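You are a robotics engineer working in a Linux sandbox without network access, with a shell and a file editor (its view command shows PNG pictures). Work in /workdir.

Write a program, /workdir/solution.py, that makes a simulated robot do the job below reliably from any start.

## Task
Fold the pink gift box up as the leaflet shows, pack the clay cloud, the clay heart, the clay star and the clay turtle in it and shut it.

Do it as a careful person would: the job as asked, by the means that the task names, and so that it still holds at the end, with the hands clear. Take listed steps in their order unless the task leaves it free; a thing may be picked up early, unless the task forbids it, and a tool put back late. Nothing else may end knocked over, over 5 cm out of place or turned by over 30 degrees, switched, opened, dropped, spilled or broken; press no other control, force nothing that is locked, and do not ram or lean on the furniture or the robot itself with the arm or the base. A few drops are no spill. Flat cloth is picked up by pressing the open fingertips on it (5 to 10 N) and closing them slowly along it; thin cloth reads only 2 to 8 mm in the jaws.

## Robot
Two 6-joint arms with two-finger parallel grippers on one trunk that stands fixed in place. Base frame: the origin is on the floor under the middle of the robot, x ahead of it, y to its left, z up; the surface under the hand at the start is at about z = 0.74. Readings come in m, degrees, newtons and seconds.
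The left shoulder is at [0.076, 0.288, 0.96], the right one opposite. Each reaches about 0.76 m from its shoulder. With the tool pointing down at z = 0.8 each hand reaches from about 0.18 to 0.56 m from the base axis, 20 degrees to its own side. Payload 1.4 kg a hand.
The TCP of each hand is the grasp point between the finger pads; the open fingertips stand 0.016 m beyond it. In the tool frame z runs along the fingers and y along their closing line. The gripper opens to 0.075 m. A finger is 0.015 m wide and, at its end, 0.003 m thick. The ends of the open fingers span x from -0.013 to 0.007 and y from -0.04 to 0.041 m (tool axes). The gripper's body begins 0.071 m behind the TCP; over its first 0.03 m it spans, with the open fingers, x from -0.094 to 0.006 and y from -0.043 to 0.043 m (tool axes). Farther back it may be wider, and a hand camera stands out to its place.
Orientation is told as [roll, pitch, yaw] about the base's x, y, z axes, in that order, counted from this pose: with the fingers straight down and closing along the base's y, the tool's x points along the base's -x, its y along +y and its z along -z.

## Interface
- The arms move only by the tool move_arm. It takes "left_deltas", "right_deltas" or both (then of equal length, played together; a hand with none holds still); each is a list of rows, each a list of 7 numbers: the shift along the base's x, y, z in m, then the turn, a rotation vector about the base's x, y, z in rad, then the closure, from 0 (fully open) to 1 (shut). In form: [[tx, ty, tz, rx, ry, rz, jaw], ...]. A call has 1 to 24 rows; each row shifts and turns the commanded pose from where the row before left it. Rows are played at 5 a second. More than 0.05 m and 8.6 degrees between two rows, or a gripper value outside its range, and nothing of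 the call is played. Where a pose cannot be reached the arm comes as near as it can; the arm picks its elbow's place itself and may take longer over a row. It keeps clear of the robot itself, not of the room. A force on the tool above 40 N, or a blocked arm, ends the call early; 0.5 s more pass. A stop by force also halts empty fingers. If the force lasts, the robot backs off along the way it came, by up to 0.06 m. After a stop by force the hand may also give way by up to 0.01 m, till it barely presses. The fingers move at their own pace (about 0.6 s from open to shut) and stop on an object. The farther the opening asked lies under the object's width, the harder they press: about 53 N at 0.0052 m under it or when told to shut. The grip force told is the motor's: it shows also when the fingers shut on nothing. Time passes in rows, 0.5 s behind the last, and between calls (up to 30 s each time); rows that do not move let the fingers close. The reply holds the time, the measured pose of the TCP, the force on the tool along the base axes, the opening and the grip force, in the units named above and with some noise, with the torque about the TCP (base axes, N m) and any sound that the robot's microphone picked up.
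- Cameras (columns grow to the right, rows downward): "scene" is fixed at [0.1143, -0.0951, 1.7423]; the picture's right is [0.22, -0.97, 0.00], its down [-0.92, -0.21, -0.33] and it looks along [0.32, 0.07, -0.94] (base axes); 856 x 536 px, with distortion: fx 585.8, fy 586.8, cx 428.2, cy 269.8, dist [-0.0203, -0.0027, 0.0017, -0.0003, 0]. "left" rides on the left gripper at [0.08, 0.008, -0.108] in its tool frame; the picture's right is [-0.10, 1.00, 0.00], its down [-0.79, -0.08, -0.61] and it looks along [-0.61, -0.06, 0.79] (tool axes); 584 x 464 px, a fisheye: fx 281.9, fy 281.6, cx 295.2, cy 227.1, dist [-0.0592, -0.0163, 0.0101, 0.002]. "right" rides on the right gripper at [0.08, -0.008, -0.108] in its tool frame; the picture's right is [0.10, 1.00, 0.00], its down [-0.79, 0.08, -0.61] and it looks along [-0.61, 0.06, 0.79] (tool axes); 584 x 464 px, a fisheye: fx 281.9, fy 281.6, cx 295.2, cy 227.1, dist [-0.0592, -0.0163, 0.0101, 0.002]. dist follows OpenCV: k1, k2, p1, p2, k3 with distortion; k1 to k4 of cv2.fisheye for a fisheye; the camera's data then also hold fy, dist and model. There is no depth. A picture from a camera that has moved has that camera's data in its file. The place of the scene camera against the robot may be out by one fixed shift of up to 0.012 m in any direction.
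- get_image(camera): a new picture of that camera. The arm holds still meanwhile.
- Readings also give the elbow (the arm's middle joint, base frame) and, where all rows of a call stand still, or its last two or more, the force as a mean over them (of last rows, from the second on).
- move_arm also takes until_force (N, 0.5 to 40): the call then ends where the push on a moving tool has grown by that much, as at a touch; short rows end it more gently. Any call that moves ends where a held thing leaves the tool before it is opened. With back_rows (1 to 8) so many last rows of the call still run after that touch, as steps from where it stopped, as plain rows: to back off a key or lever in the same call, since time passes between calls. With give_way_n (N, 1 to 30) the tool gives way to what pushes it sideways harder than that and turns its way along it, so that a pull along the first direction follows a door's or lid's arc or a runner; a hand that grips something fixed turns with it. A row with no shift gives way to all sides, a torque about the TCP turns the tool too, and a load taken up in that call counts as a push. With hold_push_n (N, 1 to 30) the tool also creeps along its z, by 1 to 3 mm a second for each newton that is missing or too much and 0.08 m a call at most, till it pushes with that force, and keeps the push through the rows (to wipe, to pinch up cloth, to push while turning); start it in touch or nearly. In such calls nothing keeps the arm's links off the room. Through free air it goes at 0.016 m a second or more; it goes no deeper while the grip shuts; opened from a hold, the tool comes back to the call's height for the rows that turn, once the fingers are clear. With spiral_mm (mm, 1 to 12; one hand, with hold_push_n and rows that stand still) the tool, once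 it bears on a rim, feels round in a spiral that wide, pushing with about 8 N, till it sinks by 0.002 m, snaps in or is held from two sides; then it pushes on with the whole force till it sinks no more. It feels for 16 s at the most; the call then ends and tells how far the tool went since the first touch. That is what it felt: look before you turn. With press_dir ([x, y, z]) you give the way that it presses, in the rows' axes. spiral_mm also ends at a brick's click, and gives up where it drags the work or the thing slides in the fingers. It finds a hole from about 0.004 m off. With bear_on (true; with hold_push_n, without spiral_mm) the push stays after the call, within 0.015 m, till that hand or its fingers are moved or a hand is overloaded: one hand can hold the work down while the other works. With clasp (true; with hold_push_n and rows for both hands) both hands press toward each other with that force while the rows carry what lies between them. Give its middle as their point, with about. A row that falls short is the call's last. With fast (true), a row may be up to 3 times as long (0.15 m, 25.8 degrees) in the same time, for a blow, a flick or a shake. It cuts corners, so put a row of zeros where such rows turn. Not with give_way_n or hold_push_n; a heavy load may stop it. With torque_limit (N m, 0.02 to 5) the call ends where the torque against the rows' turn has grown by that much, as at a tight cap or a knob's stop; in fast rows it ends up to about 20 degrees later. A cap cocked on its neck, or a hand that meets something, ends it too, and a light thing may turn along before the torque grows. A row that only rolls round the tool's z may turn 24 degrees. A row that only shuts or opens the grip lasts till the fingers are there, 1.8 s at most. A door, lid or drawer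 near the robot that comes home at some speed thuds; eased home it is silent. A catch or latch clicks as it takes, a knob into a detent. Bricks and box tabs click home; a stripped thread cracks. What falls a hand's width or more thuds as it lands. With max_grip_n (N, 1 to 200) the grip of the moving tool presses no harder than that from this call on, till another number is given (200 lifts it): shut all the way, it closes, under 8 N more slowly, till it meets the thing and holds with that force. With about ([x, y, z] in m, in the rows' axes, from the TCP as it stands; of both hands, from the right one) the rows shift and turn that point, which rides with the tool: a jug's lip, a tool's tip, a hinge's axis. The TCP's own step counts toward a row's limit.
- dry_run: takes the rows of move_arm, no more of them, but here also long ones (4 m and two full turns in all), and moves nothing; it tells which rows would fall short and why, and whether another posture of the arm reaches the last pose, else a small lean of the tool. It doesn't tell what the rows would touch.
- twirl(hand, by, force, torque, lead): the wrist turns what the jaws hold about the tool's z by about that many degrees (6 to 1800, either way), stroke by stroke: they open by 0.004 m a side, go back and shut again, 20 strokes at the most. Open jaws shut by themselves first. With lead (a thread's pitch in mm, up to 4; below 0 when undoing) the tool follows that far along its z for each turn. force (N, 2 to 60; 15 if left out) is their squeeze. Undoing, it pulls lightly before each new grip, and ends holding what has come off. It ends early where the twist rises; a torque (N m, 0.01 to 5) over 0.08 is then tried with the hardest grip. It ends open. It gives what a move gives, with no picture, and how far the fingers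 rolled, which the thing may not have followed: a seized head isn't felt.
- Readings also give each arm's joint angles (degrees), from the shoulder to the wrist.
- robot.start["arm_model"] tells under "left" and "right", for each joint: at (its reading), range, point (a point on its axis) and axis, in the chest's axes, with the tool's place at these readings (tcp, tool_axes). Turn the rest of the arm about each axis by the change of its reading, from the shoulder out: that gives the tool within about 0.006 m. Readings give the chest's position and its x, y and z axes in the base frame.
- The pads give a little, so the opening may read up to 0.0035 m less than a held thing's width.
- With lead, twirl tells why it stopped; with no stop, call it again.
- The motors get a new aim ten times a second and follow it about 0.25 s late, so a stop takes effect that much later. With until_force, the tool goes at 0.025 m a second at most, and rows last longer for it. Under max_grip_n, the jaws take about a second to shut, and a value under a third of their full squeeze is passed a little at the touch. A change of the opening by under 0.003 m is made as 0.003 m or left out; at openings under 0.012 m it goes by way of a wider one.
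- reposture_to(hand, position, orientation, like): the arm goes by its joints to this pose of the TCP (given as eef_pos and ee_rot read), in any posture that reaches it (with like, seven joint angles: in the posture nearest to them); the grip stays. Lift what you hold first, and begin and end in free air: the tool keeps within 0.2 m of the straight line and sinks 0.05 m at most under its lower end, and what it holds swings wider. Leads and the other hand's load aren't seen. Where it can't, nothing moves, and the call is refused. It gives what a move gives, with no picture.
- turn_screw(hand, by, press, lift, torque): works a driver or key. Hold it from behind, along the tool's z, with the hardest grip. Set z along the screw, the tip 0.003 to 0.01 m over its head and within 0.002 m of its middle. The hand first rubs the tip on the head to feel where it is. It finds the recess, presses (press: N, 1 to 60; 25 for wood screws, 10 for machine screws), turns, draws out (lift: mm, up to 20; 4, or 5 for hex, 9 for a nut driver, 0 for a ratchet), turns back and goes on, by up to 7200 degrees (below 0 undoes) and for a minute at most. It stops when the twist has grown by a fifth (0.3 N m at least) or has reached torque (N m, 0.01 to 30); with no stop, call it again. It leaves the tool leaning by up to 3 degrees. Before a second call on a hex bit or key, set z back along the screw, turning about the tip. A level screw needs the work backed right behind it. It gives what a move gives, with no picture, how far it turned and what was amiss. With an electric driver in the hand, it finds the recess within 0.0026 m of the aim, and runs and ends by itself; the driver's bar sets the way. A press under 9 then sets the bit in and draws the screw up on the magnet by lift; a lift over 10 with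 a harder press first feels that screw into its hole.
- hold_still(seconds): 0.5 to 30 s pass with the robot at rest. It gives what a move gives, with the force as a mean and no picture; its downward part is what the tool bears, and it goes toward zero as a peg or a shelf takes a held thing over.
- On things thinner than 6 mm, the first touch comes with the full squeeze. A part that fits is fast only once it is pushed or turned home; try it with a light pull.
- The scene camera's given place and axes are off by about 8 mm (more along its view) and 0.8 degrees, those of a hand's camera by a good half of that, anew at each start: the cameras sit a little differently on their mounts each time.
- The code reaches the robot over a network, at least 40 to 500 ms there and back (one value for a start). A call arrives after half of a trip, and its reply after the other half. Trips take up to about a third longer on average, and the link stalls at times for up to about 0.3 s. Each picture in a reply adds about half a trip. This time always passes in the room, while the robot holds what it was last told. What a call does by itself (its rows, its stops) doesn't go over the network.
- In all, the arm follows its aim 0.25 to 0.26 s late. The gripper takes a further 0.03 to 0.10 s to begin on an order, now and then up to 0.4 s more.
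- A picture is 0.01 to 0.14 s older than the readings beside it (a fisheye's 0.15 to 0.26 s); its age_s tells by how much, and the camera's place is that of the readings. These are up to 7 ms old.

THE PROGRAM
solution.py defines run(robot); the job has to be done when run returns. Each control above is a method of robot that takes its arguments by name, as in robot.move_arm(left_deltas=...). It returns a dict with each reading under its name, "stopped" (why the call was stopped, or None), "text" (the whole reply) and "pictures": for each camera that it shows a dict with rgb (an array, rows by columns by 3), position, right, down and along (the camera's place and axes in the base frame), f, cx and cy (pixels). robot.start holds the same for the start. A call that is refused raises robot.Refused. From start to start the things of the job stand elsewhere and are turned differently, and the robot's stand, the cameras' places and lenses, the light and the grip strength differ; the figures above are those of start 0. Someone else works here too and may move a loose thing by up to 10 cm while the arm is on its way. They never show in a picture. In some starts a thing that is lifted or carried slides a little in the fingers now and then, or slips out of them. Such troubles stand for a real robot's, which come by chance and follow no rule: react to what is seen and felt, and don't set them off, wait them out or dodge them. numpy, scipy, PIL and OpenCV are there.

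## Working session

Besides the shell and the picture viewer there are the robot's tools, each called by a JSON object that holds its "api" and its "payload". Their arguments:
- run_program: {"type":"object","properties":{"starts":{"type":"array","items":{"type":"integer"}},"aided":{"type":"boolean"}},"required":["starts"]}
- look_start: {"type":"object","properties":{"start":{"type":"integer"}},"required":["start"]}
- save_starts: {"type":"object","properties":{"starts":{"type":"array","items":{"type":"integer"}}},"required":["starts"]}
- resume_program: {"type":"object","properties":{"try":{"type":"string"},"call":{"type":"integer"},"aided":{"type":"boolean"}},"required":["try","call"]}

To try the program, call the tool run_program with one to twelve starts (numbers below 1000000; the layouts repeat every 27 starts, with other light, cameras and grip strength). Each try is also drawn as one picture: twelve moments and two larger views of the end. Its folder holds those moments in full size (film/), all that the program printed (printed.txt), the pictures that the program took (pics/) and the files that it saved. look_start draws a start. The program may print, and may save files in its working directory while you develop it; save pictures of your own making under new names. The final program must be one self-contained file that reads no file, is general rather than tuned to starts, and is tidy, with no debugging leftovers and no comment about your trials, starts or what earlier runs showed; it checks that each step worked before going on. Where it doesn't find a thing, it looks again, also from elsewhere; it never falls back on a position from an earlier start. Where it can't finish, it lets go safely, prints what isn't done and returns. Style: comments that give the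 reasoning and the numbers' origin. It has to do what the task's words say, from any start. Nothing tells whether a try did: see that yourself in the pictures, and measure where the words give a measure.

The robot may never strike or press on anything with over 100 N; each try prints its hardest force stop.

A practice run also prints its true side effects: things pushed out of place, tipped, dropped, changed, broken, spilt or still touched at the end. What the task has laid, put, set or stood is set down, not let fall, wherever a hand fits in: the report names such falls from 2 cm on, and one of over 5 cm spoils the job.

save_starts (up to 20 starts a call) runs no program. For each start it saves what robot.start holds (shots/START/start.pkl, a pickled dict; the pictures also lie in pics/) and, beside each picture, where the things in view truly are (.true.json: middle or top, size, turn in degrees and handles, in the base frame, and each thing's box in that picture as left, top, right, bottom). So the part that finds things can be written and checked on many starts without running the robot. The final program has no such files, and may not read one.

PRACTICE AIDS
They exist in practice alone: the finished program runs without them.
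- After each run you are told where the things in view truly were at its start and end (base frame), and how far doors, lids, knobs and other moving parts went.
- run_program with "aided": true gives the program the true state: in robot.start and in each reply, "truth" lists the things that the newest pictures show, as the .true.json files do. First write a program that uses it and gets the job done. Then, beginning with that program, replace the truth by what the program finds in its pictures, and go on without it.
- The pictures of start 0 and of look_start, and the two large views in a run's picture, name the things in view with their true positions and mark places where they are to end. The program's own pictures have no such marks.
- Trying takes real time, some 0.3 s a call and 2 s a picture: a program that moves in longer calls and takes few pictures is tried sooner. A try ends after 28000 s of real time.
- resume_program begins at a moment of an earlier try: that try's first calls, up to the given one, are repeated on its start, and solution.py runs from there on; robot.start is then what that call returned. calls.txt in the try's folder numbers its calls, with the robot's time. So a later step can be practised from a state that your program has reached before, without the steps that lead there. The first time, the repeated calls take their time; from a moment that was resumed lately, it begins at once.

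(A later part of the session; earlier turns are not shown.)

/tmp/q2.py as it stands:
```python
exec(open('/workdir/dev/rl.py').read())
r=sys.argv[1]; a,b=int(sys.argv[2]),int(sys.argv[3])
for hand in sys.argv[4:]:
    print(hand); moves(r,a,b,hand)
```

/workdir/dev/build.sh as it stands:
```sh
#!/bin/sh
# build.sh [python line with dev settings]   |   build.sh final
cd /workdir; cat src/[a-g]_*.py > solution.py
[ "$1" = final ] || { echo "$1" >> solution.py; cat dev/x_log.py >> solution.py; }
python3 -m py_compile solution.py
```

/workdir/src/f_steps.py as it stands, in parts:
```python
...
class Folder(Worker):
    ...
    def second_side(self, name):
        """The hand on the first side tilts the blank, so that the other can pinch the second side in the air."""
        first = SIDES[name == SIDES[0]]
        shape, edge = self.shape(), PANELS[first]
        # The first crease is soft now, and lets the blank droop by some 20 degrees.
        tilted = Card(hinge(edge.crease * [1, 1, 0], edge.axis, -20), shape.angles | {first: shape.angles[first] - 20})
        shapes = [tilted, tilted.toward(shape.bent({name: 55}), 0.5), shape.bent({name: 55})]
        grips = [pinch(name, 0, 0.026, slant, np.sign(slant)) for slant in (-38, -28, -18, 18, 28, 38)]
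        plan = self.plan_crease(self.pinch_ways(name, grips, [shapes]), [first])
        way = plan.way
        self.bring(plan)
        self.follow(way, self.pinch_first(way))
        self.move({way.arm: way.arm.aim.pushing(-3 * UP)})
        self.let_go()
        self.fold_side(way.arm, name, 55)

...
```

```bash
cd /workdir; cat dev/u4.py; sed -n 1,200p dev/tw.py | cut -c1-260 | head -70; sed -n 60,100p dev/twin.py | cut -c1-240
```

```text
exec(open('/workdir/dev/tw.py').read())
# u4.py layout first last x y dir [key=value...]
n,first,last=map(int,sys.argv[1:4]); x,y,a=map(float,sys.argv[4:7]); kw=dict(err=.5)|{k:float(v) for k,v in (t.split('=') for t in sys.argv[7:])}
if 'seed' in kw: kw['seed']=int(kw['seed'])
verbose=kw.pop('v',0); az=kw.pop('az',90); el=kw.pop('el',10); back=int(kw.pop('n',40)); size=kw.pop('size',.45)
done=[{'left side':85},{'right side':85},{'left back ear':88},{'left front ear':84},{'right front ear':84},{'right back ear':88},{'front':40},{'front':90,'rim':89,'inner':91,'left side':(90,85),'right side':(90,85),'left front ear':(90,84),'right front ear':(90,84)},{'back':42},{'left wing':83},{'right wing':83},{'flap':90}]
ang={}
for d in done[:first]: ang|=d
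W=Twin(n,box=place_at(x,y,a),angles=ang,figs=FAR,**kw); W.run(.5); W.start['truth']=W.truth(); J=Folder(W); t0=time.time()
if verbose:
    _m=W.move_arm
    def mv(**k):
        r=_m(**k); W.calls>=verbose and print('      ',W.calls,state(W),flat_place(W.frame()),W.contacts(.8)); return r
    W.move_arm=mv
play(W,J,first,last); print('wall',time.time()-t0); W.sheet('pics/w.jpg',calls=range(W.calls-back,W.calls+1),views=((flat_place(W.frame())[2]+az,el),),size=size)
import time,sys,traceback
exec(open('/workdir/dev/twin.py').read())
for _f in ('src/c_arm.py','dev/x_truth.py','src/e_work.py','src/f_steps.py'): exec(compile(open('/workdir/'+_f).read(),_f,'exec'))
np.set_printoptions(suppress=True,linewidth=200,precision=3)
FAR={'cloud':(.22,.42,0),'heart':(.28,.42,0),'star':(.34,.42,0),'turtle':(.40,.42,0)}
def short(k): return ''.join(w[0] for w in k.split()) if ' ' in k else k
_choose=Worker.choose; CPU=[0]
def choose(s,*a,**k):
    t=time.time()
    try: return _choose(s,*a,**k)
    except Trouble:
        if os.environ.get('WHY'): why(s,*a,**k)
        raise
    finally: CPU[0]+=time.time()-t
Worker.choose=choose
_bring=Worker.bring
def bring(s,p):
    w,h,f=p.way,p.helper,p.frame
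    m=[round(float(s.margins(x,f[None])[0]),2) for x in (w,h) if x]+[round(float(s.joint_margin([w,h] if h else [w],w.shapes,f)),2)]
    print('    plan',getattr(w,'name',''),w.arm.name,flat_place(f).round(2),'score %.2f'%p.score,m,'cost %.2f'%w.cost,h and (h.wall,round(h.cost,2)),'%.1fs'%CPU[0]); CPU[0]=0; _bring(s,p)
Worker.bring=bring
def state(W): return ' '.join('%s=%.0f'%(short(k),a) for k,a in W.angles().items() if abs(a)>3)
def steps(J):
    other=lambda: min(SIDES,key=J.card.angles.get)
    ears=lambda: J.ears([k for k in FOLDS if 'ear' in k and J.card.angles[k]<60])
    return [('side1',J.first_side),('side2',lambda:J.side(other()))]+[('ear',ears)]*4+[('raise',J.raise_front),('front',J.front),('back',J.back)]+[(short(n),lambda n=n,t=t:J.lid_flap(n,t)) for n,t in (('left wing',143),('right wing',143),('flap',150))]+[('shut
def play(W,J,first=0,last=99):
    for k,f in steps(J)[first:last+1]:
        c=W.calls
        try: f()
        except Exception as e: print(k,'FAILED',repr(e) if isinstance(e,Trouble) else traceback.format_exc()[-400:],[(f.name,f.lineno) for f in traceback.extract_tb(e.__traceback__)[2:]],state(W),W.contacts()); return False
        finally: print('%-6s %d-%d t=%.0f'%(k,c,W.calls,W.d.time),flat_place(W.frame()),state(W),W.hits or ''); W.hits={}
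    return True

def why(s,ways,helps=(),slides=()):
    places,here=places_around(s.card.frame); steps=np.min([flood(np.zeros(places.shape[:3],bool),here)]+[x[1] for x in slides],0)
    P=places[steps<np.inf]; F=place_at(*P.T); room=s.card_margin([x for w in ways[:1]+ways[-1:] for x in w.shapes],F)
    print('  why: nodes',len(P),'room',(room>0).sum(),'headings',P[:,2].min(),P[:,2].max())
    for L,tag in ((ways,'way'),(helps,'help')):
        rows=[]
        for i,w in enumerate(L):
            m=np.minimum(room,s.margins(w,F,False)); b=m.argmax(); rows.append((i,w.arm.name,round(float(s.own_margin(w)),2),round(float(m[b]),2),P[b].round(2),round(float(s.joint_margin([w],w.shapes,F[b])),2)))
        for r in sorted(rows,key=lambda r:-min(r[2],r[3],r[5]))[:5]+sorted(rows,key=lambda r:-r[3])[:2]: print('   ',tag,*r)
        s.qa={h:np.array([m.joint(f'{h}{j}').qposadr[0] for j in range(6)]) for h in s.H}; s.va={h:np.array([m.joint(f'{h}{j}').dofadr[0] for j in range(6)]) for h in s.H}; s.fa={h:m.joint(h+'f1').qposadr[0] for h in s.H}
        for h in s.H: d.qpos[s.fa[h]]=d.qpos[m.joint(h+'f-1').qposadr[0]]=.0375
        s.jid=np.array([m.joint(k).id for k in FOLDS]); s.ja=m.jnt_qposadr[s.jid]
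        s.M=np.array([.24*stiff*LEN.get(k,158 if 'side' in k else 140 if 'wing' in k else 52)/158 for k in FOLDS])
        s.p=np.zeros(len(FOLDS)); s.deep=s.p.copy(); s.latched=False; s.heard=[]
        for k,a in (angles or {}).items():
            i=FOLDS.index(k); a,rest=a if isinstance(a,tuple) else (a,a); d.qpos[s.ja[i]]=np.radians(a); s.p[i]=rest; s.deep[i]=rest
        s.target={h:d.qpos[s.qa[h]].copy() for h in s.H}; s.filt={h:s.target[h].copy() for h in s.H}
        s.jaw={h:.075 for h in s.H}; s.jf=dict(s.jaw); s.grip={h:53. for h in s.H}; s.hits={}; s.last={}; s.film=[]; s.calls=0; s.peak=0
        s.run(.3); s.start=s.reply()|{'arm_model':st['arm_model'],'chest position':st['chest position'],'pictures':st['pictures'],'truth':s.truth()}; s.render=False
    def angles(s): return dict(zip(FOLDS,np.degrees(s.d.qpos[s.ja]).round(1).tolist()))
    def frame(s,name='floor'): b=s.d.body(name); return pose(b.xmat.reshape(3,3),b.xpos)
    def run(s,t):
        m,d=s.m,s.d
        for _ in range(int(round(t/.01))):
            for i,h in enumerate(s.H):
                s.filt[h]+=(s.target[h]-s.filt[h])*.1; d.ctrl[7*i:7*i+6]=s.filt[h]
                s.jf[h]+=np.clip(s.jaw[h]-(.005 if s.jaw[h]<1e-4 else 0)-s.jf[h],-.0012,.0012)
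                d.ctrl[7*i+6]=2*np.clip((s.jf[h]-2*d.qpos[s.fa[h]])*6000,-s.grip[h],53)
            q=np.degrees(d.qpos[s.ja]); s.deep=np.maximum(s.deep,abs(s.p)); w=13+.52*s.deep; s.p+=(np.clip(s.p,q-w,q+w)-s.p)*.005/1.52; s.p=np.clip(s.p,q-w*1.3,q+w*1.3); k=s.M/np.radians(w); p=s.p.copy()
            if not s.latched and q[0]>84 and abs(q[1]+q[2]-180)<7 and q[1]>80:
                s.latched=True; s.heard.append('click, click'); 
                for g in ('tab1','tab-1'): m.geom(g).contype=m.geom(g).conaffinity=0
            if s.latched: p[:3]=90.5,89,91; k[:3]=8,2,2
            m.qpos_spring[s.ja]=np.radians(p); m.jnt_stiffness[s.jid]=k; mujoco.mj_step(m,d,5)
    def contacts(s,least=.3,table=False):
        out={}; f=np.zeros(6)
        for i in range(s.d.ncon):
            mujoco.mj_contactForce(s.m,s.d,i,f); k=tuple(s.m.geom(g).name for g in s.d.contact[i].geom)
            out[k]=out.get(k,0)+f[0]
        return {'|'.join(k):round(float(v),1) for k,v in out.items() if v>least and (table or 'table' not in k or 'finger' in k[1])}
    def joints(s,h): return s.d.qpos[s.qa[h]]-s.off[h]
    def reading(s,h): return s.ch[h].forward(s.joints(h))[0]
    def force(s,h):
        q=s.d.qpos[s.qa[h]]; tcp=s.ch[h].forward(q)[0][:3,3]; J=s.ch[h].jacobian(q,tcp).T; ax=s.ch[h].forward(q)[2]
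        return -np.linalg.lstsq(np.vstack([J,ax.T]).T,-s.d.qfrc_constraint[s.va[h]],rcond=1e-3)[0][:3]
    def opening(s,h):
        o=2*s.d.qpos[s.fa[h]]; held=sum(v for c,v in s.contacts(1).items() if h+' finger' in c and c.count('finger')==1 and 'table' not in c)>2
        return round(max(o,.0023 if held else 0),4)
    def reply(s,stopped=None):
        r={'stopped':stopped,'clock':s.d.time,'text':'','pictures':{}}
```

```bash
cd /workdir; sed -i "s/flat_place(W.frame()),W.contacts(.8))/flat_place(W.frame()),'tilt %.0f z %.0f'%(np.degrees(np.arccos(min(1,W.frame()[2,2]))),W.frame()[2,3]*1e3-740),W.contacts(.8))/" dev/u4.py; python dev/u4.py 5 0 1 .373 .045 -13 v=23 n=4 az=0 | cut -c1-220; grep -n "density\|mass" dev/twin.py | cut -c1-200
```

```text
    plan  left [  0.37   0.04 -23.  ] score 0.94 [1.0, 1.0] cost 0.00 None 1.5s
       23 ls=82 rs=18 [  0.37    0.046 -22.638] tilt 4 z 11 {'left side|left finger1': 23.6, 'left side|left finger-1': 17.1}
side1  0-23 t=61 [  0.37    0.046 -22.638] ls=82 rs=18 
    plan right side right [ 0.37  0.04 -3.  ] score 0.92 [1.0, 1.0, 1.0] cost 0.00 ('left side', 0) 0.3s
       25 ls=84 rs=18 [ 0.371  0.046 -2.035] tilt 7 z 17 {'left side|left finger1': 19.9, 'left side|left finger-1': 14.1}
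       26 ls=85 rs=18 [ 0.36   0.052 -2.012] tilt 5 z 11 {'left side|left finger1': 18.9, 'left side|left finger-1': 12.9, 'front|left front ear': 1.5}
       27 ls=84 rs=18 [ 0.358  0.053 -1.964] tilt 5 z 13 {'left side|left finger1': 14.2, 'left side|left finger-1': 9.5}
       29 ls=78 rs=18 [0.373 0.075 3.755] tilt 36 z 60 {'left side|left finger1': 29.2, 'left side|left finger-1': 28.8}
       30 ls=77 rs=18 [0.373 0.075 3.763] tilt 36 z 60 {'left side|left finger1': 46.8, 'left side|left finger-1': 46.5}
       31 ls=77 rs=18 [0.373 0.075 3.782] tilt 36 z 60 {'left side|left finger1': 46.7, 'left side|left finger-1': 46.4}
side2 FAILED Trouble('the right hand has no hold of the card') [('side', 241), ('second_side', 229), ('pinch_first', 199), ('clamp', 300), ('check_grip', 305)] ls=77 rs=18 {'left side|left finger1': 46.7, 'left side|left
side2  23-31 t=75 [0.373 0.075 3.782] ls=77 rs=18 
wall 10.305537939071655
35:                g=f'<geom name="{h} link{j}" type="capsule" fromto="{fm(piv[j])} {fm(piv[j+1])}" size=".03" mass="0" {ct} rgba=".9 .9 .9 1"/>' if j in(1,2,3) else ''
36:                W+=f'<body name="{h}{j}" gravcomp="1"><inertial pos="{fm(piv[j])}" mass="{[.5,1,.8,.4,.3,.2][j]}" diaginertia=".001 .001 .001"/><joint name="{h}{j}" pos="{fm(piv[j])}" axis="{fm(axe
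38:            W+=f'<body name="{h}" pos="{fm(tool[:3,3])}" quat="{quat(tool[:3,:3])}" gravcomp="1"><geom name="{h} body" type="box" pos="-.044 0 -.086" size=".05 .043 .015" mass=".3" {ct}/><geom name
39:            for sg in (1,-1): W+=f'<body name="{h}f{sg}" gravcomp="1"><joint name="{h}f{sg}" type="slide" axis="0 {sg} 0" range="0 .0378" damping="60" armature=".5"/><geom name="{h} finger{sg}" typ
47:            g+=f' mass="{area*.33}" friction="{cmu}" {ct}/>'
48:            if name=='inner': g+=''.join(f'<geom name="tab{k}" type="box" pos="-.1885 {k*.0415} .0014" size=".0012 .016 .0014" mass="0" friction="{cmu}" {ct}/>' for k in (1,-1))
56:            W+=f'<body name="{k}" pos="{at[0]} {at[1]} .7492" quat="{quat(about(UP,at[2]))}"><joint type="free" armature="1e-4" damping="2e-3"/><geom name="{k}" type="mesh" mesh="{k}" mass=".02" fr
58:        s.m=m=mujoco.MjModel.from_xml_string(f'<mujoco><compiler angle="radian" boundmass="1e-5" boundinertia="1e-9"/><option timestep=".002" integrator="implicitfast" cone="elliptic" impratio="20"
```

```bash
cd /workdir; sed -i 's/edge.axis, -20), shape.angles | {first: shape.angles\[first\] - 20})/edge.axis, -21), shape.angles | {first: shape.angles[first] - 15})/; s/droop by some 20 degrees/droop by some 15 degrees/' src/f_steps.py; dev/build.sh "GUARD=True; PEEK=True; RESUME=[('039_start0',178),('039_start5',158)]; STOP=lambda s,r,name: len(TROUBLES)>=2"
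```

```text
(no output)
```

{"api": "resume_program", "payload": {"try": "039_start5", "call": 158, "aided": true}}

```text
start 5: the program ran to its end; ended at 416 s after 66 calls; force stops 0; side effects: none; picture: runs/044_start5/film.png
truly, at the start (base frame, m): pink gift box middle [0.371, 0.045, 0.741], turned -103.0 degrees; clay cloud middle [0.484, 0.327, 0.749], turned 79.0 degrees; pink gift box inside top [0.373, 0.045, 0.743], turned -103.0 degrees; clay heart middle [0.391, 0.229, 0.749], turned -161.0 degrees; clay star middle [0.471, -0.209, 0.749], turned 44.0 degrees; clay turtle middle [0.549, -0.179, 0.749], turned 47.0 degrees; pink gift box right side middle [0.347, -0.054, 0.741], turned to -0.0 degrees (shut 90.0, open 0.0); pink gift box left side middle [0.394, 0.144, 0.741], turned to -0.0 degrees (shut 90.0, open 0.0); pink gift box left front ear middle [0.29, 0.169, 0.741], turned to -0.0 degrees (shut 90.0, open 0.0); pink gift box right front ear middle [0.243, -0.029, 0.741], turned to -0.0 degrees (shut 90.0, open 0.0); pink gift box right back ear middle [0.451, -0.079, 0.741], turned to 0.0 degrees (shut 90.0, open 0.0); pink gift box front wall middle [0.267, 0.07, 0.741], turned to -0.0 degrees (shut 90.0, open 0.0); pink gift box wall top middle [0.238, 0.076, 0.741], turned to -0.0 degrees (shut 90.0, open 0.0); pink gift box left back ear middle [0.498, 0.12, 0.741], turned to 0.0 degrees (shut 90.0, open 0.0); pink gift box inner wall middle [0.211, 0.083, 0.741], turned to 0.0 degrees (shut 90.0, open 0.0); pink gift box back wall middle [0.475, 0.02, 0.741], turned to -0.0 degrees (shut 90.0, open 0.0)
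truly, at the end (base frame, m): pink gift box middle [0.352, 0.032, 0.742], turned -104.0 degrees; clay cloud middle [0.484, 0.327, 0.749], turned 79.0 degrees; pink gift box inside top [0.354, 0.031, 0.743], turned -104.0 degrees; clay heart middle [0.26, 0.414, 0.749], turned -84.0 degrees; clay star middle [0.417, 0.413, 0.749], turned -78.0 degrees; clay turtle middle [0.342, 0.403, 0.749], turned 30.0 degrees; pink gift box left front ear middle [0.272, 0.156, 0.742], turned to 1.0 degrees (shut 90.0, open 0.0); pink gift box left side middle [0.376, 0.131, 0.742], turned to 0.4 degrees (shut 90.0, open 0.0); pink gift box inner wall middle [0.192, 0.071, 0.743], turned to -0.0 degrees (shut 90.0, open 0.0); pink gift box wall top middle [0.22, 0.064, 0.742], turned to -0.0 degrees (shut 90.0, open 0.0); pink gift box right side middle [0.328, -0.067, 0.747], turned to 12.5 degrees (shut 90.0, open 0.0); pink gift box front wall middle [0.248, 0.057, 0.742], turned to 0.9 degrees (shut 90.0, open 0.0); pink gift box right front ear middle [0.224, -0.041, 0.747], turned to 0.3 degrees (shut 90.0, open 0.0); pink gift box right back ear middle [0.432, -0.092, 0.747], turned to 0.6 degrees (shut 90.0, open 0.0); pink gift box left back ear middle [0.48, 0.105, 0.742], turned to -0.0 degrees (shut 90.0, open 0.0); pink gift box right lid wing middle [0.537, -0.108, 0.742], turned to 1.4 degrees (shut 90.0, open 0.0)
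truly, parts that move: pink gift box right side turns from 90 (shut) to 0 (open) degrees: -0 at the start, -0 to 42.9 on the way, 12.5 at the end; pink gift box left side turns from 90 (shut) to 0 (open) degrees: -0 at the start, -0 to 10.1 on the way, 0.4 at the end; pink gift box left front ear turns from 90 (shut) to 0 (open) degrees: -0 at the start, -0 to 1.1 on the way, 1 at the end; pink gift box right front ear turns from 90 (shut) to 0 (open) degrees: -0 at the start, -0 to 0.3 on the way, 0.3 at the end; pink gift box right back ear turns from 90 (shut) to 0 (open) degrees: 0 at the start, 0 to 0.6 on the way, 0.6 at the end; pink gift box front wall turns from 90 (shut) to 0 (open) degrees: -0 at the start, -0 to 1.5 on the way, 0.9 at the end; pink gift box wall top turns from 90 (shut) to 0 (open) degrees: -0 at the start, -0 to -0 on the way, -0 at the end; pink gift box left back ear turns from 90 (shut) to 0 (open) degrees: 0 at the start, 0 to 0 on the way, -0 at the end
Trouble in raising the first side: the blank has slipped off the finger
Trouble in raising the first side: the left hand has no hold of the card
DEV STOP before raising the first side
```

```bash
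cd /workdir; cat runs/044_start5/log.txt; python /tmp/q2.py 044_start5 165 178 left right | cut -c1-170;  python /tmp/q2.py 044_start5 192 206 left right | cut -c1-170
```

```text
resumed ('039_start5', 158)
  state [  0.373   0.045 -12.991] 
  figs heart [267 417][0 0] star [412 410][0 0] turtle [340 403][0 0] cloud [483 327][0 0]
STEP 158 t=0 raising the first side
   plan left side left [  0.37   0.04 -12.99] score 0.96 (None, 0.04) 2.1s
   plan right side right [  0.37   0.04 -12.99] score 0.03 (None, 0.0) 0.9s
   look 163 l ok 125/2 [2 0 0] 
   look 166 r ok 136/0 [1 0 0] 
Trouble in raising the first side: the blank has slipped off the finger
   at 172 [('first_side', 1550)]
   look 180 s ok 33/0 x13 [6 1 0] rs=2-10
   look 183 l ok 181/1 [ 3 -2  0] 
   look 187 r ok 191/1 [ 4 -1  1] 
  state [  0.366   0.04  -13.478] 
  figs heart [266 408][ 6 -6] star [413 405][-4 -8] turtle [343 398][ 1 -5] cloud [485 322][ 1 -5]
STEP 188 t=346 raising the first side
   plan left side left [  0.37   0.04 -13.48] score 0.88 (None, 0.04) 2.4s
   look 192 l ok 123/3 [ 3 -1  0] 
   look 195 r ok 133/1 [ 3 -1  0] 
   peek 204 clamp [4 4 0] tilt 5 rs=5
Trouble in raising the first side: the left hand has no hold of the card
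   at 205 [('first_side', 1554), ('g', 2176), ('clamp', 1354), ('check_grip', 1359)]
   look 216 s ok 32/1 x13 [ 3 -3  0] 
   look 219 l ok 176/1 [ 3 -2  0] 
   look 223 r ok 185/2 [ 3 -1  0] 
  state [  0.355   0.031 -13.609] rs=12
  figs heart [266 408][ 6 -6] star [413 405][-4 -8] turtle [342 397][ 0 -6] cloud [485 323][ 1 -4]
STEP 224 t=416 raising the first side
DEV STOP before raising the first side
left
165 g/wait tip [408. 174.  28.] off [-1. -3. -0.] z [ 0.21 -0.22 -0.95] q [ 16.  30. 114.  21.  82.  -1.] F [0. 0. 0.] [0.8, -0.3, 0.7] op 26.6 g 0.0
167 first_side/press tip [408. 174.  28.] off [-1. -4. -0.] z [ 0.21 -0.21 -0.95] q [ 16.  30. 114.  21.  82.  -1.] F [0. 0. 0.] [0.6, -0.9, 0.8] op 26.6 g 0.1
168 _run_code/first_side tip [404. 169.   2.] off [-3.  4. -2.] z [ 0.21 -0.22 -0.95] q [ 17.  34. 116.  16.  82.   0.] F [ 0.  0. -5.] [-1.5, 1.1, 7.5] op 26.6 g 0.1
169 _run_code/first_side tip [400. 152.   5.] off [-5. -5.  1.] z [ 0.2  -0.26 -0.95] q [ 18.  34. 116.  16.  80.   2.] F [ -2. -10.  -2.] [0.6, 10.2, 0.5] op 24.8 g 4.6
170 _run_code/first_side tip [382.  89.  94.] off [ -7.  -3. -59.] z [ 0.19 -0.26 -0.95] q [ 28.  24. 107.  33.  82.  10.] F [-2. -8. -7.] [2.0, 0.4, -2.2] op 23.8 g 0.1
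171 _run_code/first_side tip [375.  51. 140.] off [-15. -41. -13.] z [ 0.21 -0.14 -0.97] q [37. 25. 93. 48. 91. 17.] F [-2. -8. -7.] [-2.2, 2.3, -1.3] op 23.8 g 0.0
172 _run_code/first_side tip [404. 166.  89.] off [-2.  5. -2.] z [ 0.23 -0.11 -0.97] q [ 20.  23. 108.  35.  89.   2.] F [0. 0. 0.] [-0.4, -0.2, -1.4] op 23.8 g 0.2
173 withdraw/withdraw tip [403. 170.  88.] off [-1.  4. -1.] z [ 0.24 -0.11 -0.97] q [ 20.  22. 109.  34.  89.   2.] F [0. 0. 0.] [0.8, -0.9, -0.6] op 23.8 g 0.0
174 withdraw/withdraw tip [403. 170.  88.] off [-1.  4. -1.] z [ 0.24 -0.11 -0.97] q [ 20.  22. 109.  34.  89.   2.] F [0. 0. 0.] [2.8, -1.6, -0.1] op 23.8 g 0.1
175 withdraw/open_and_leave tip [403. 170.  88.] off [-1.  4. -1.] z [ 0.24 -0.11 -0.97] q [ 20.  22. 109.  34.  89.   2.] F [0. 0. 0.] [2.8, -0.8, -0.1] op 23.8 g 0.1
176 open_and_leave/jaws tip [403. 170.  88.] off [-1.  4. -1.] z [ 0.24 -0.11 -0.97] q [ 20.  22. 109.  34.  89.   2.] F [0. 0. 0.] [1.8, -1.1, 0.0] op 23.8 g 0.1
177 withdraw/open_and_leave tip [402. 170.  88.] off [-1.  4. -1.] z [ 0.23 -0.11 -0.97] q [ 20.  22. 109.  34.  89.   2.] F [0. 0. 0.] [2.1, -0.8, 0.1] op 23.8 g 0.1
178 park/travel tip [252. 321. 212.] off [2. 1. 2.] z [ 0.09  0.02 -1.  ] q [ -6. -13. 118.  70.  91.  -2.] F [0. 0. 0.] [2.0, 1.2, 1.4] op 23.8 g 0.0
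right
165 g/wait tip [347. -47.  28.] off [-0. -1. -2.] z [ 0.18  0.11 -0.98] q [ 35.  28. 119.  22.  90.  94.] F [0. 0. 0.] [-1.1, -1.3, 1.2] op 0.0 g 14.7
167 first_side/press tip [348. -48.  -0.] off [-4. -5. -5.] z [ 0.16  0.08 -0.98] q [ 35.  34. 118.  19.  91.  94.] F [  0.   0. -14.] [1.6, 1.8, 13.8] op 0.0 g 14.9
168 _run_code/first_side tip [348. -48.  -0.] off [-4. -5. -5.] z [ 0.16  0.08 -0.98] q [ 35.  34. 118.  19.  91.  94.] F [  0.   0. -14.] [1.0, 1.7, 13.6] op 0.0 g 15.0
169 _run_code/first_side tip [348. -44.   1.] off [-4. -1. -4.] z [ 0.16  0.1  -0.98] q [ 35.  33. 118.  19.  90.  95.] F [  1.   4. -13.] [-0.5, -5.0, 9.9] op 0.0 g 14.9
170 _run_code/first_side tip [348. -43.   2.] off [-4. -0. -3.] z [ 0.17  0.1  -0.98] q [ 36.  33. 118.  18.  90.  95.] F [  1.   4. -13.] [-0.3, -3.4, 6.9] op 0.0 g 14.6
171 _run_code/first_side tip [348. -43.   1.] off [-4. -0. -4.] z [ 0.17  0.1  -0.98] q [ 36.  33. 118.  18.  90.  95.] F [  1.   4. -13.] [0.0, -2.5, 7.0] op 0.0 g 14.7
172 _run_code/first_side tip [348. -48.   0.] off [-3. -5. -5.] z [ 0.16  0.08 -0.98] q [ 35.  34. 118.  19.  90.  94.] F [  0.   0. -14.] [1.4, 0.7, 11.3] op 0.0 g 15.0
173 withdraw/withdraw tip [348. -48.   0.] off [-3. -5. -5.] z [ 0.16  0.08 -0.98] q [ 35.  34. 118.  19.  90.  94.] F [  0.   0. -14.] [1.1, 0.9, 11.6] op 0.0 g 15.0
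174 withdraw/withdraw tip [350. -45.   2.] off [2. 3. 2.] z [ 0.17  0.1  -0.98] q [ 35.  33. 118.  18.  90.  95.] F [0. 0. 0.] [-2.3, 0.2, 0.6] op 0.0 g 14.8
175 withdraw/open_and_leave tip [350. -45.   2.] off [2. 3. 2.] z [ 0.17  0.1  -0.98] q [ 35.  33. 118.  18.  90.  95.] F [0. 0. 0.] [-1.5, -0.6, 0.5] op 0.0 g 15.3
176 open_and_leave/jaws tip [354. -43.   6.] off [6. 6. 6.] z [ 0.18  0.11 -0.98] q [ 35.  33. 118.  18.  90.  95.] F [0. 0. 0.] [-0.9, 0.0, 0.4] op 30.1 g 0.0
177 withdraw/open_and_leave tip [341. -51.  44.] off [-0.  1. -0.] z [ 0.16  0.09 -0.98] q [ 35.  25. 118.  27.  90.  95.] F [0. 0. 0.] [0.7, -0.1, -1.8] op 30.1 g 0.0
178 park/travel tip [341. -51.  44.] off [ 0.  1. -0.] z [ 0.16  0.09 -0.98] q [ 35.  25. 118.  27.  90.  95.] F [0. 0. 0.] [0.9, -0.1, -0.8] op 30.1 g 0.0
left
193 hover/travel tip [407. 169.  30.] off [ 4. -2.  1.] z [ 0.22 -0.23 -0.95] q [ 16.  30. 115.  20.  81.  -0.] F [0. 0. 0.] [-2.9, 1.9, 0.5] op 26.9 g 0.0
194 g/wait tip [407. 169.  30.] off [ 4. -2.  1.] z [ 0.22 -0.23 -0.95] q [ 16.  30. 115.  20.  81.  -0.] F [0. 0. 0.] [-2.6, 0.9, 0.5] op 26.9 g 0.0
196 first_side/press tip [407. 169.  30.] off [ 5. -2.  1.] z [ 0.22 -0.23 -0.95] q [ 16.  30. 115.  20.  81.  -0.] F [0. 0. 0.] [-2.1, 1.0, 0.8] op 26.9 g 0.1
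197 _run_code/first_side tip [396. 163.   2.] off [-4.  3. -2.] z [ 0.21 -0.22 -0.95] q [ 18.  33. 117.  15.  82.   1.] F [ 0.  0. -5.] [-1.2, 0.5, 8.1] op 26.7 g 0.2
198 _run_code/first_side tip [392. 143.   5.] off [-6. -8.  1.] z [ 0.2  -0.26 -0.94] q [ 20.  33. 117.  14.  80.   4.] F [ -3. -11.  -2.] [4.1, 8.7, -1.2] op 24.6 g 4.4
199 _run_code/first_side tip [386. 123.  92.] off [  4.  37. -61.] z [ 0.22 -0.12 -0.97] q [ 27.  23. 107.  36.  90.   9.] F [-2. -8. -7.] [1.6, 9.9, 0.8] op 24.6 g 4.7
200 _run_code/first_side tip [376.  84. 145.] off [-6. -2. -8.] z [ 0.24 -0.   -0.97] q [36. 24. 93. 52. 98. 16.] F [-2. -8. -7.] [-0.9, 9.5, 3.2] op 24.6 g 4.0
201 _run_code/first_side tip [395. 159.  86.] off [-3.  3. -5.] z [ 0.23 -0.11 -0.97] q [ 22.  22. 110.  34.  89.   3.] F [0. 0. 0.] [2.5, -1.7, -1.6] op 23.8 g 0.0
202 first_side/travel tip [377. 176.  69.] off [ 0.  3. -0.] z [ 0.23 -0.93 -0.28] q [ -9.  40. 126.   1.  17.   0.] F [0. 0. 0.] [0.0, -0.9, 0.5] op 75.0 g 0.0
203 _run_code/first_side tip [385. 133.  57.] off [-2.  2.  0.] z [ 0.22 -0.93 -0.28] q [ -1.  43. 131. -27.  20.  23.] F [0. 0. 0.] [1.8, 1.7, 2.5] op 75.0 g 0.1
205 g/clamp tip [383. 133.  55.] off [-4.  2. -2.] z [ 0.23 -0.93 -0.28] q [ -1.  44. 131. -29.  20.  23.] F [0. 0. 0.] [-0.5, -0.1, 0.5] op 0.0 g 37.8
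206 withdraw/withdraw tip [380. 135.  53.] off [-2.  2. -2.] z [ 0.22 -0.93 -0.29] q [ -2.  44. 131. -27.  20.  22.] F [0. 0. 0.] [0.0, -1.0, 0.9] op 0.0 g 37.7
right
193 hover/travel tip [346. -50.  32.] off [3. 3. 3.] z [ 0.06  0.21 -0.98] q [ 30.  30. 117.  26.  80.  90.] F [0. 0. 0.] [0.2, -0.6, 0.9] op 26.7 g 0.0
194 g/wait tip [345. -50.  31.] off [2. 3. 2.] z [ 0.06  0.21 -0.98] q [ 30.  30. 116.  25.  80.  90.] F [0. 0. 0.] [-0.7, -1.2, 0.5] op 7.4 g 0.1
196 first_side/press tip [341. -53.   0.] off [-3. -5. -5.] z [ 0.04  0.17 -0.98] q [ 31.  35. 117.  22.  82.  91.] F [  0.   0. -14.] [1.7, 1.6, 12.7] op 0.0 g 0.1
197 _run_code/first_side tip [340. -53.   0.] off [-3. -5. -5.] z [ 0.04  0.17 -0.98] q [ 31.  35. 117.  22.  82.  91.] F [  0.   0. -14.] [1.6, 0.0, 14.1] op 0.0 g 0.1
198 _run_code/first_side tip [341. -52.   2.] off [-3. -4. -3.] z [ 0.05  0.17 -0.98] q [ 31.  35. 117.  22.  82.  91.] F [  1.   4. -13.] [1.5, -4.3, 8.8] op 0.0 g 0.0
199 _run_code/first_side tip [341. -52.   2.] off [-3. -4. -3.] z [ 0.04  0.17 -0.98] q [ 31.  35. 117.  22.  82.  91.] F [  1.   4. -13.] [0.0, -5.1, 10.5] op 0.0 g 0.4
200 _run_code/first_side tip [341. -52.   2.] off [-3. -5. -3.] z [ 0.04  0.17 -0.98] q [ 31.  35. 117.  22.  82.  91.] F [  1.   4. -13.] [-0.1, -4.4, 10.1] op 0.0 g 0.3
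201 _run_code/first_side tip [341. -56.   0.] off [-3. -8. -5.] z [ 0.05  0.16 -0.99] q [ 31.  35. 117.  22.  82.  91.] F [  0.   0. -14.] [0.9, 0.2, 14.5] op 0.0 g 0.1
202 first_side/travel tip [341. -56.   0.] off [-3. -8. -5.] z [ 0.05  0.16 -0.99] q [ 31.  35. 117.  22.  82.  91.] F [  0.   0. -14.] [1.5, 1.8, 14.7] op 0.0 g 0.0
203 _run_code/first_side tip [341. -56.   0.] off [-3. -8. -5.] z [ 0.05  0.16 -0.99] q [ 31.  35. 117.  22.  82.  91.] F [  0.   0. -14.] [-0.2, 1.0, 13.7] op 0.0 g 0.0
205 g/clamp tip [341. -56.   0.] off [-3. -8. -5.] z [ 0.05  0.16 -0.99] q [ 31.  35. 117.  22.  82.  91.] F [  0.   0. -14.] [0.4, 0.1, 14.2] op 0.0 g 0.0
206 withdraw/withdraw tip [341. -56.   0.] off [-3. -8. -5.] z [ 0.05  0.16 -0.99] q [ 31.  35. 117.  22.  82.  91.] F [  0.   0. -14.] [1.6, 0.3, 14.5] op 0.0 g 0.0
```

```bash
cd /workdir; wc -l src/*.py; ls
```

```text
   183 src/a_base.py
   149 src/b_card.py
   297 src/c_arm.py
   425 src/d_sight.py
   370 src/e_work.py
   383 src/f_steps.py
   287 src/g_job.py
  2094 total
MUJOCO_LOG.TXT
__pycache__
dev
old
pics
runs
shots
solution.py
src
start0
```

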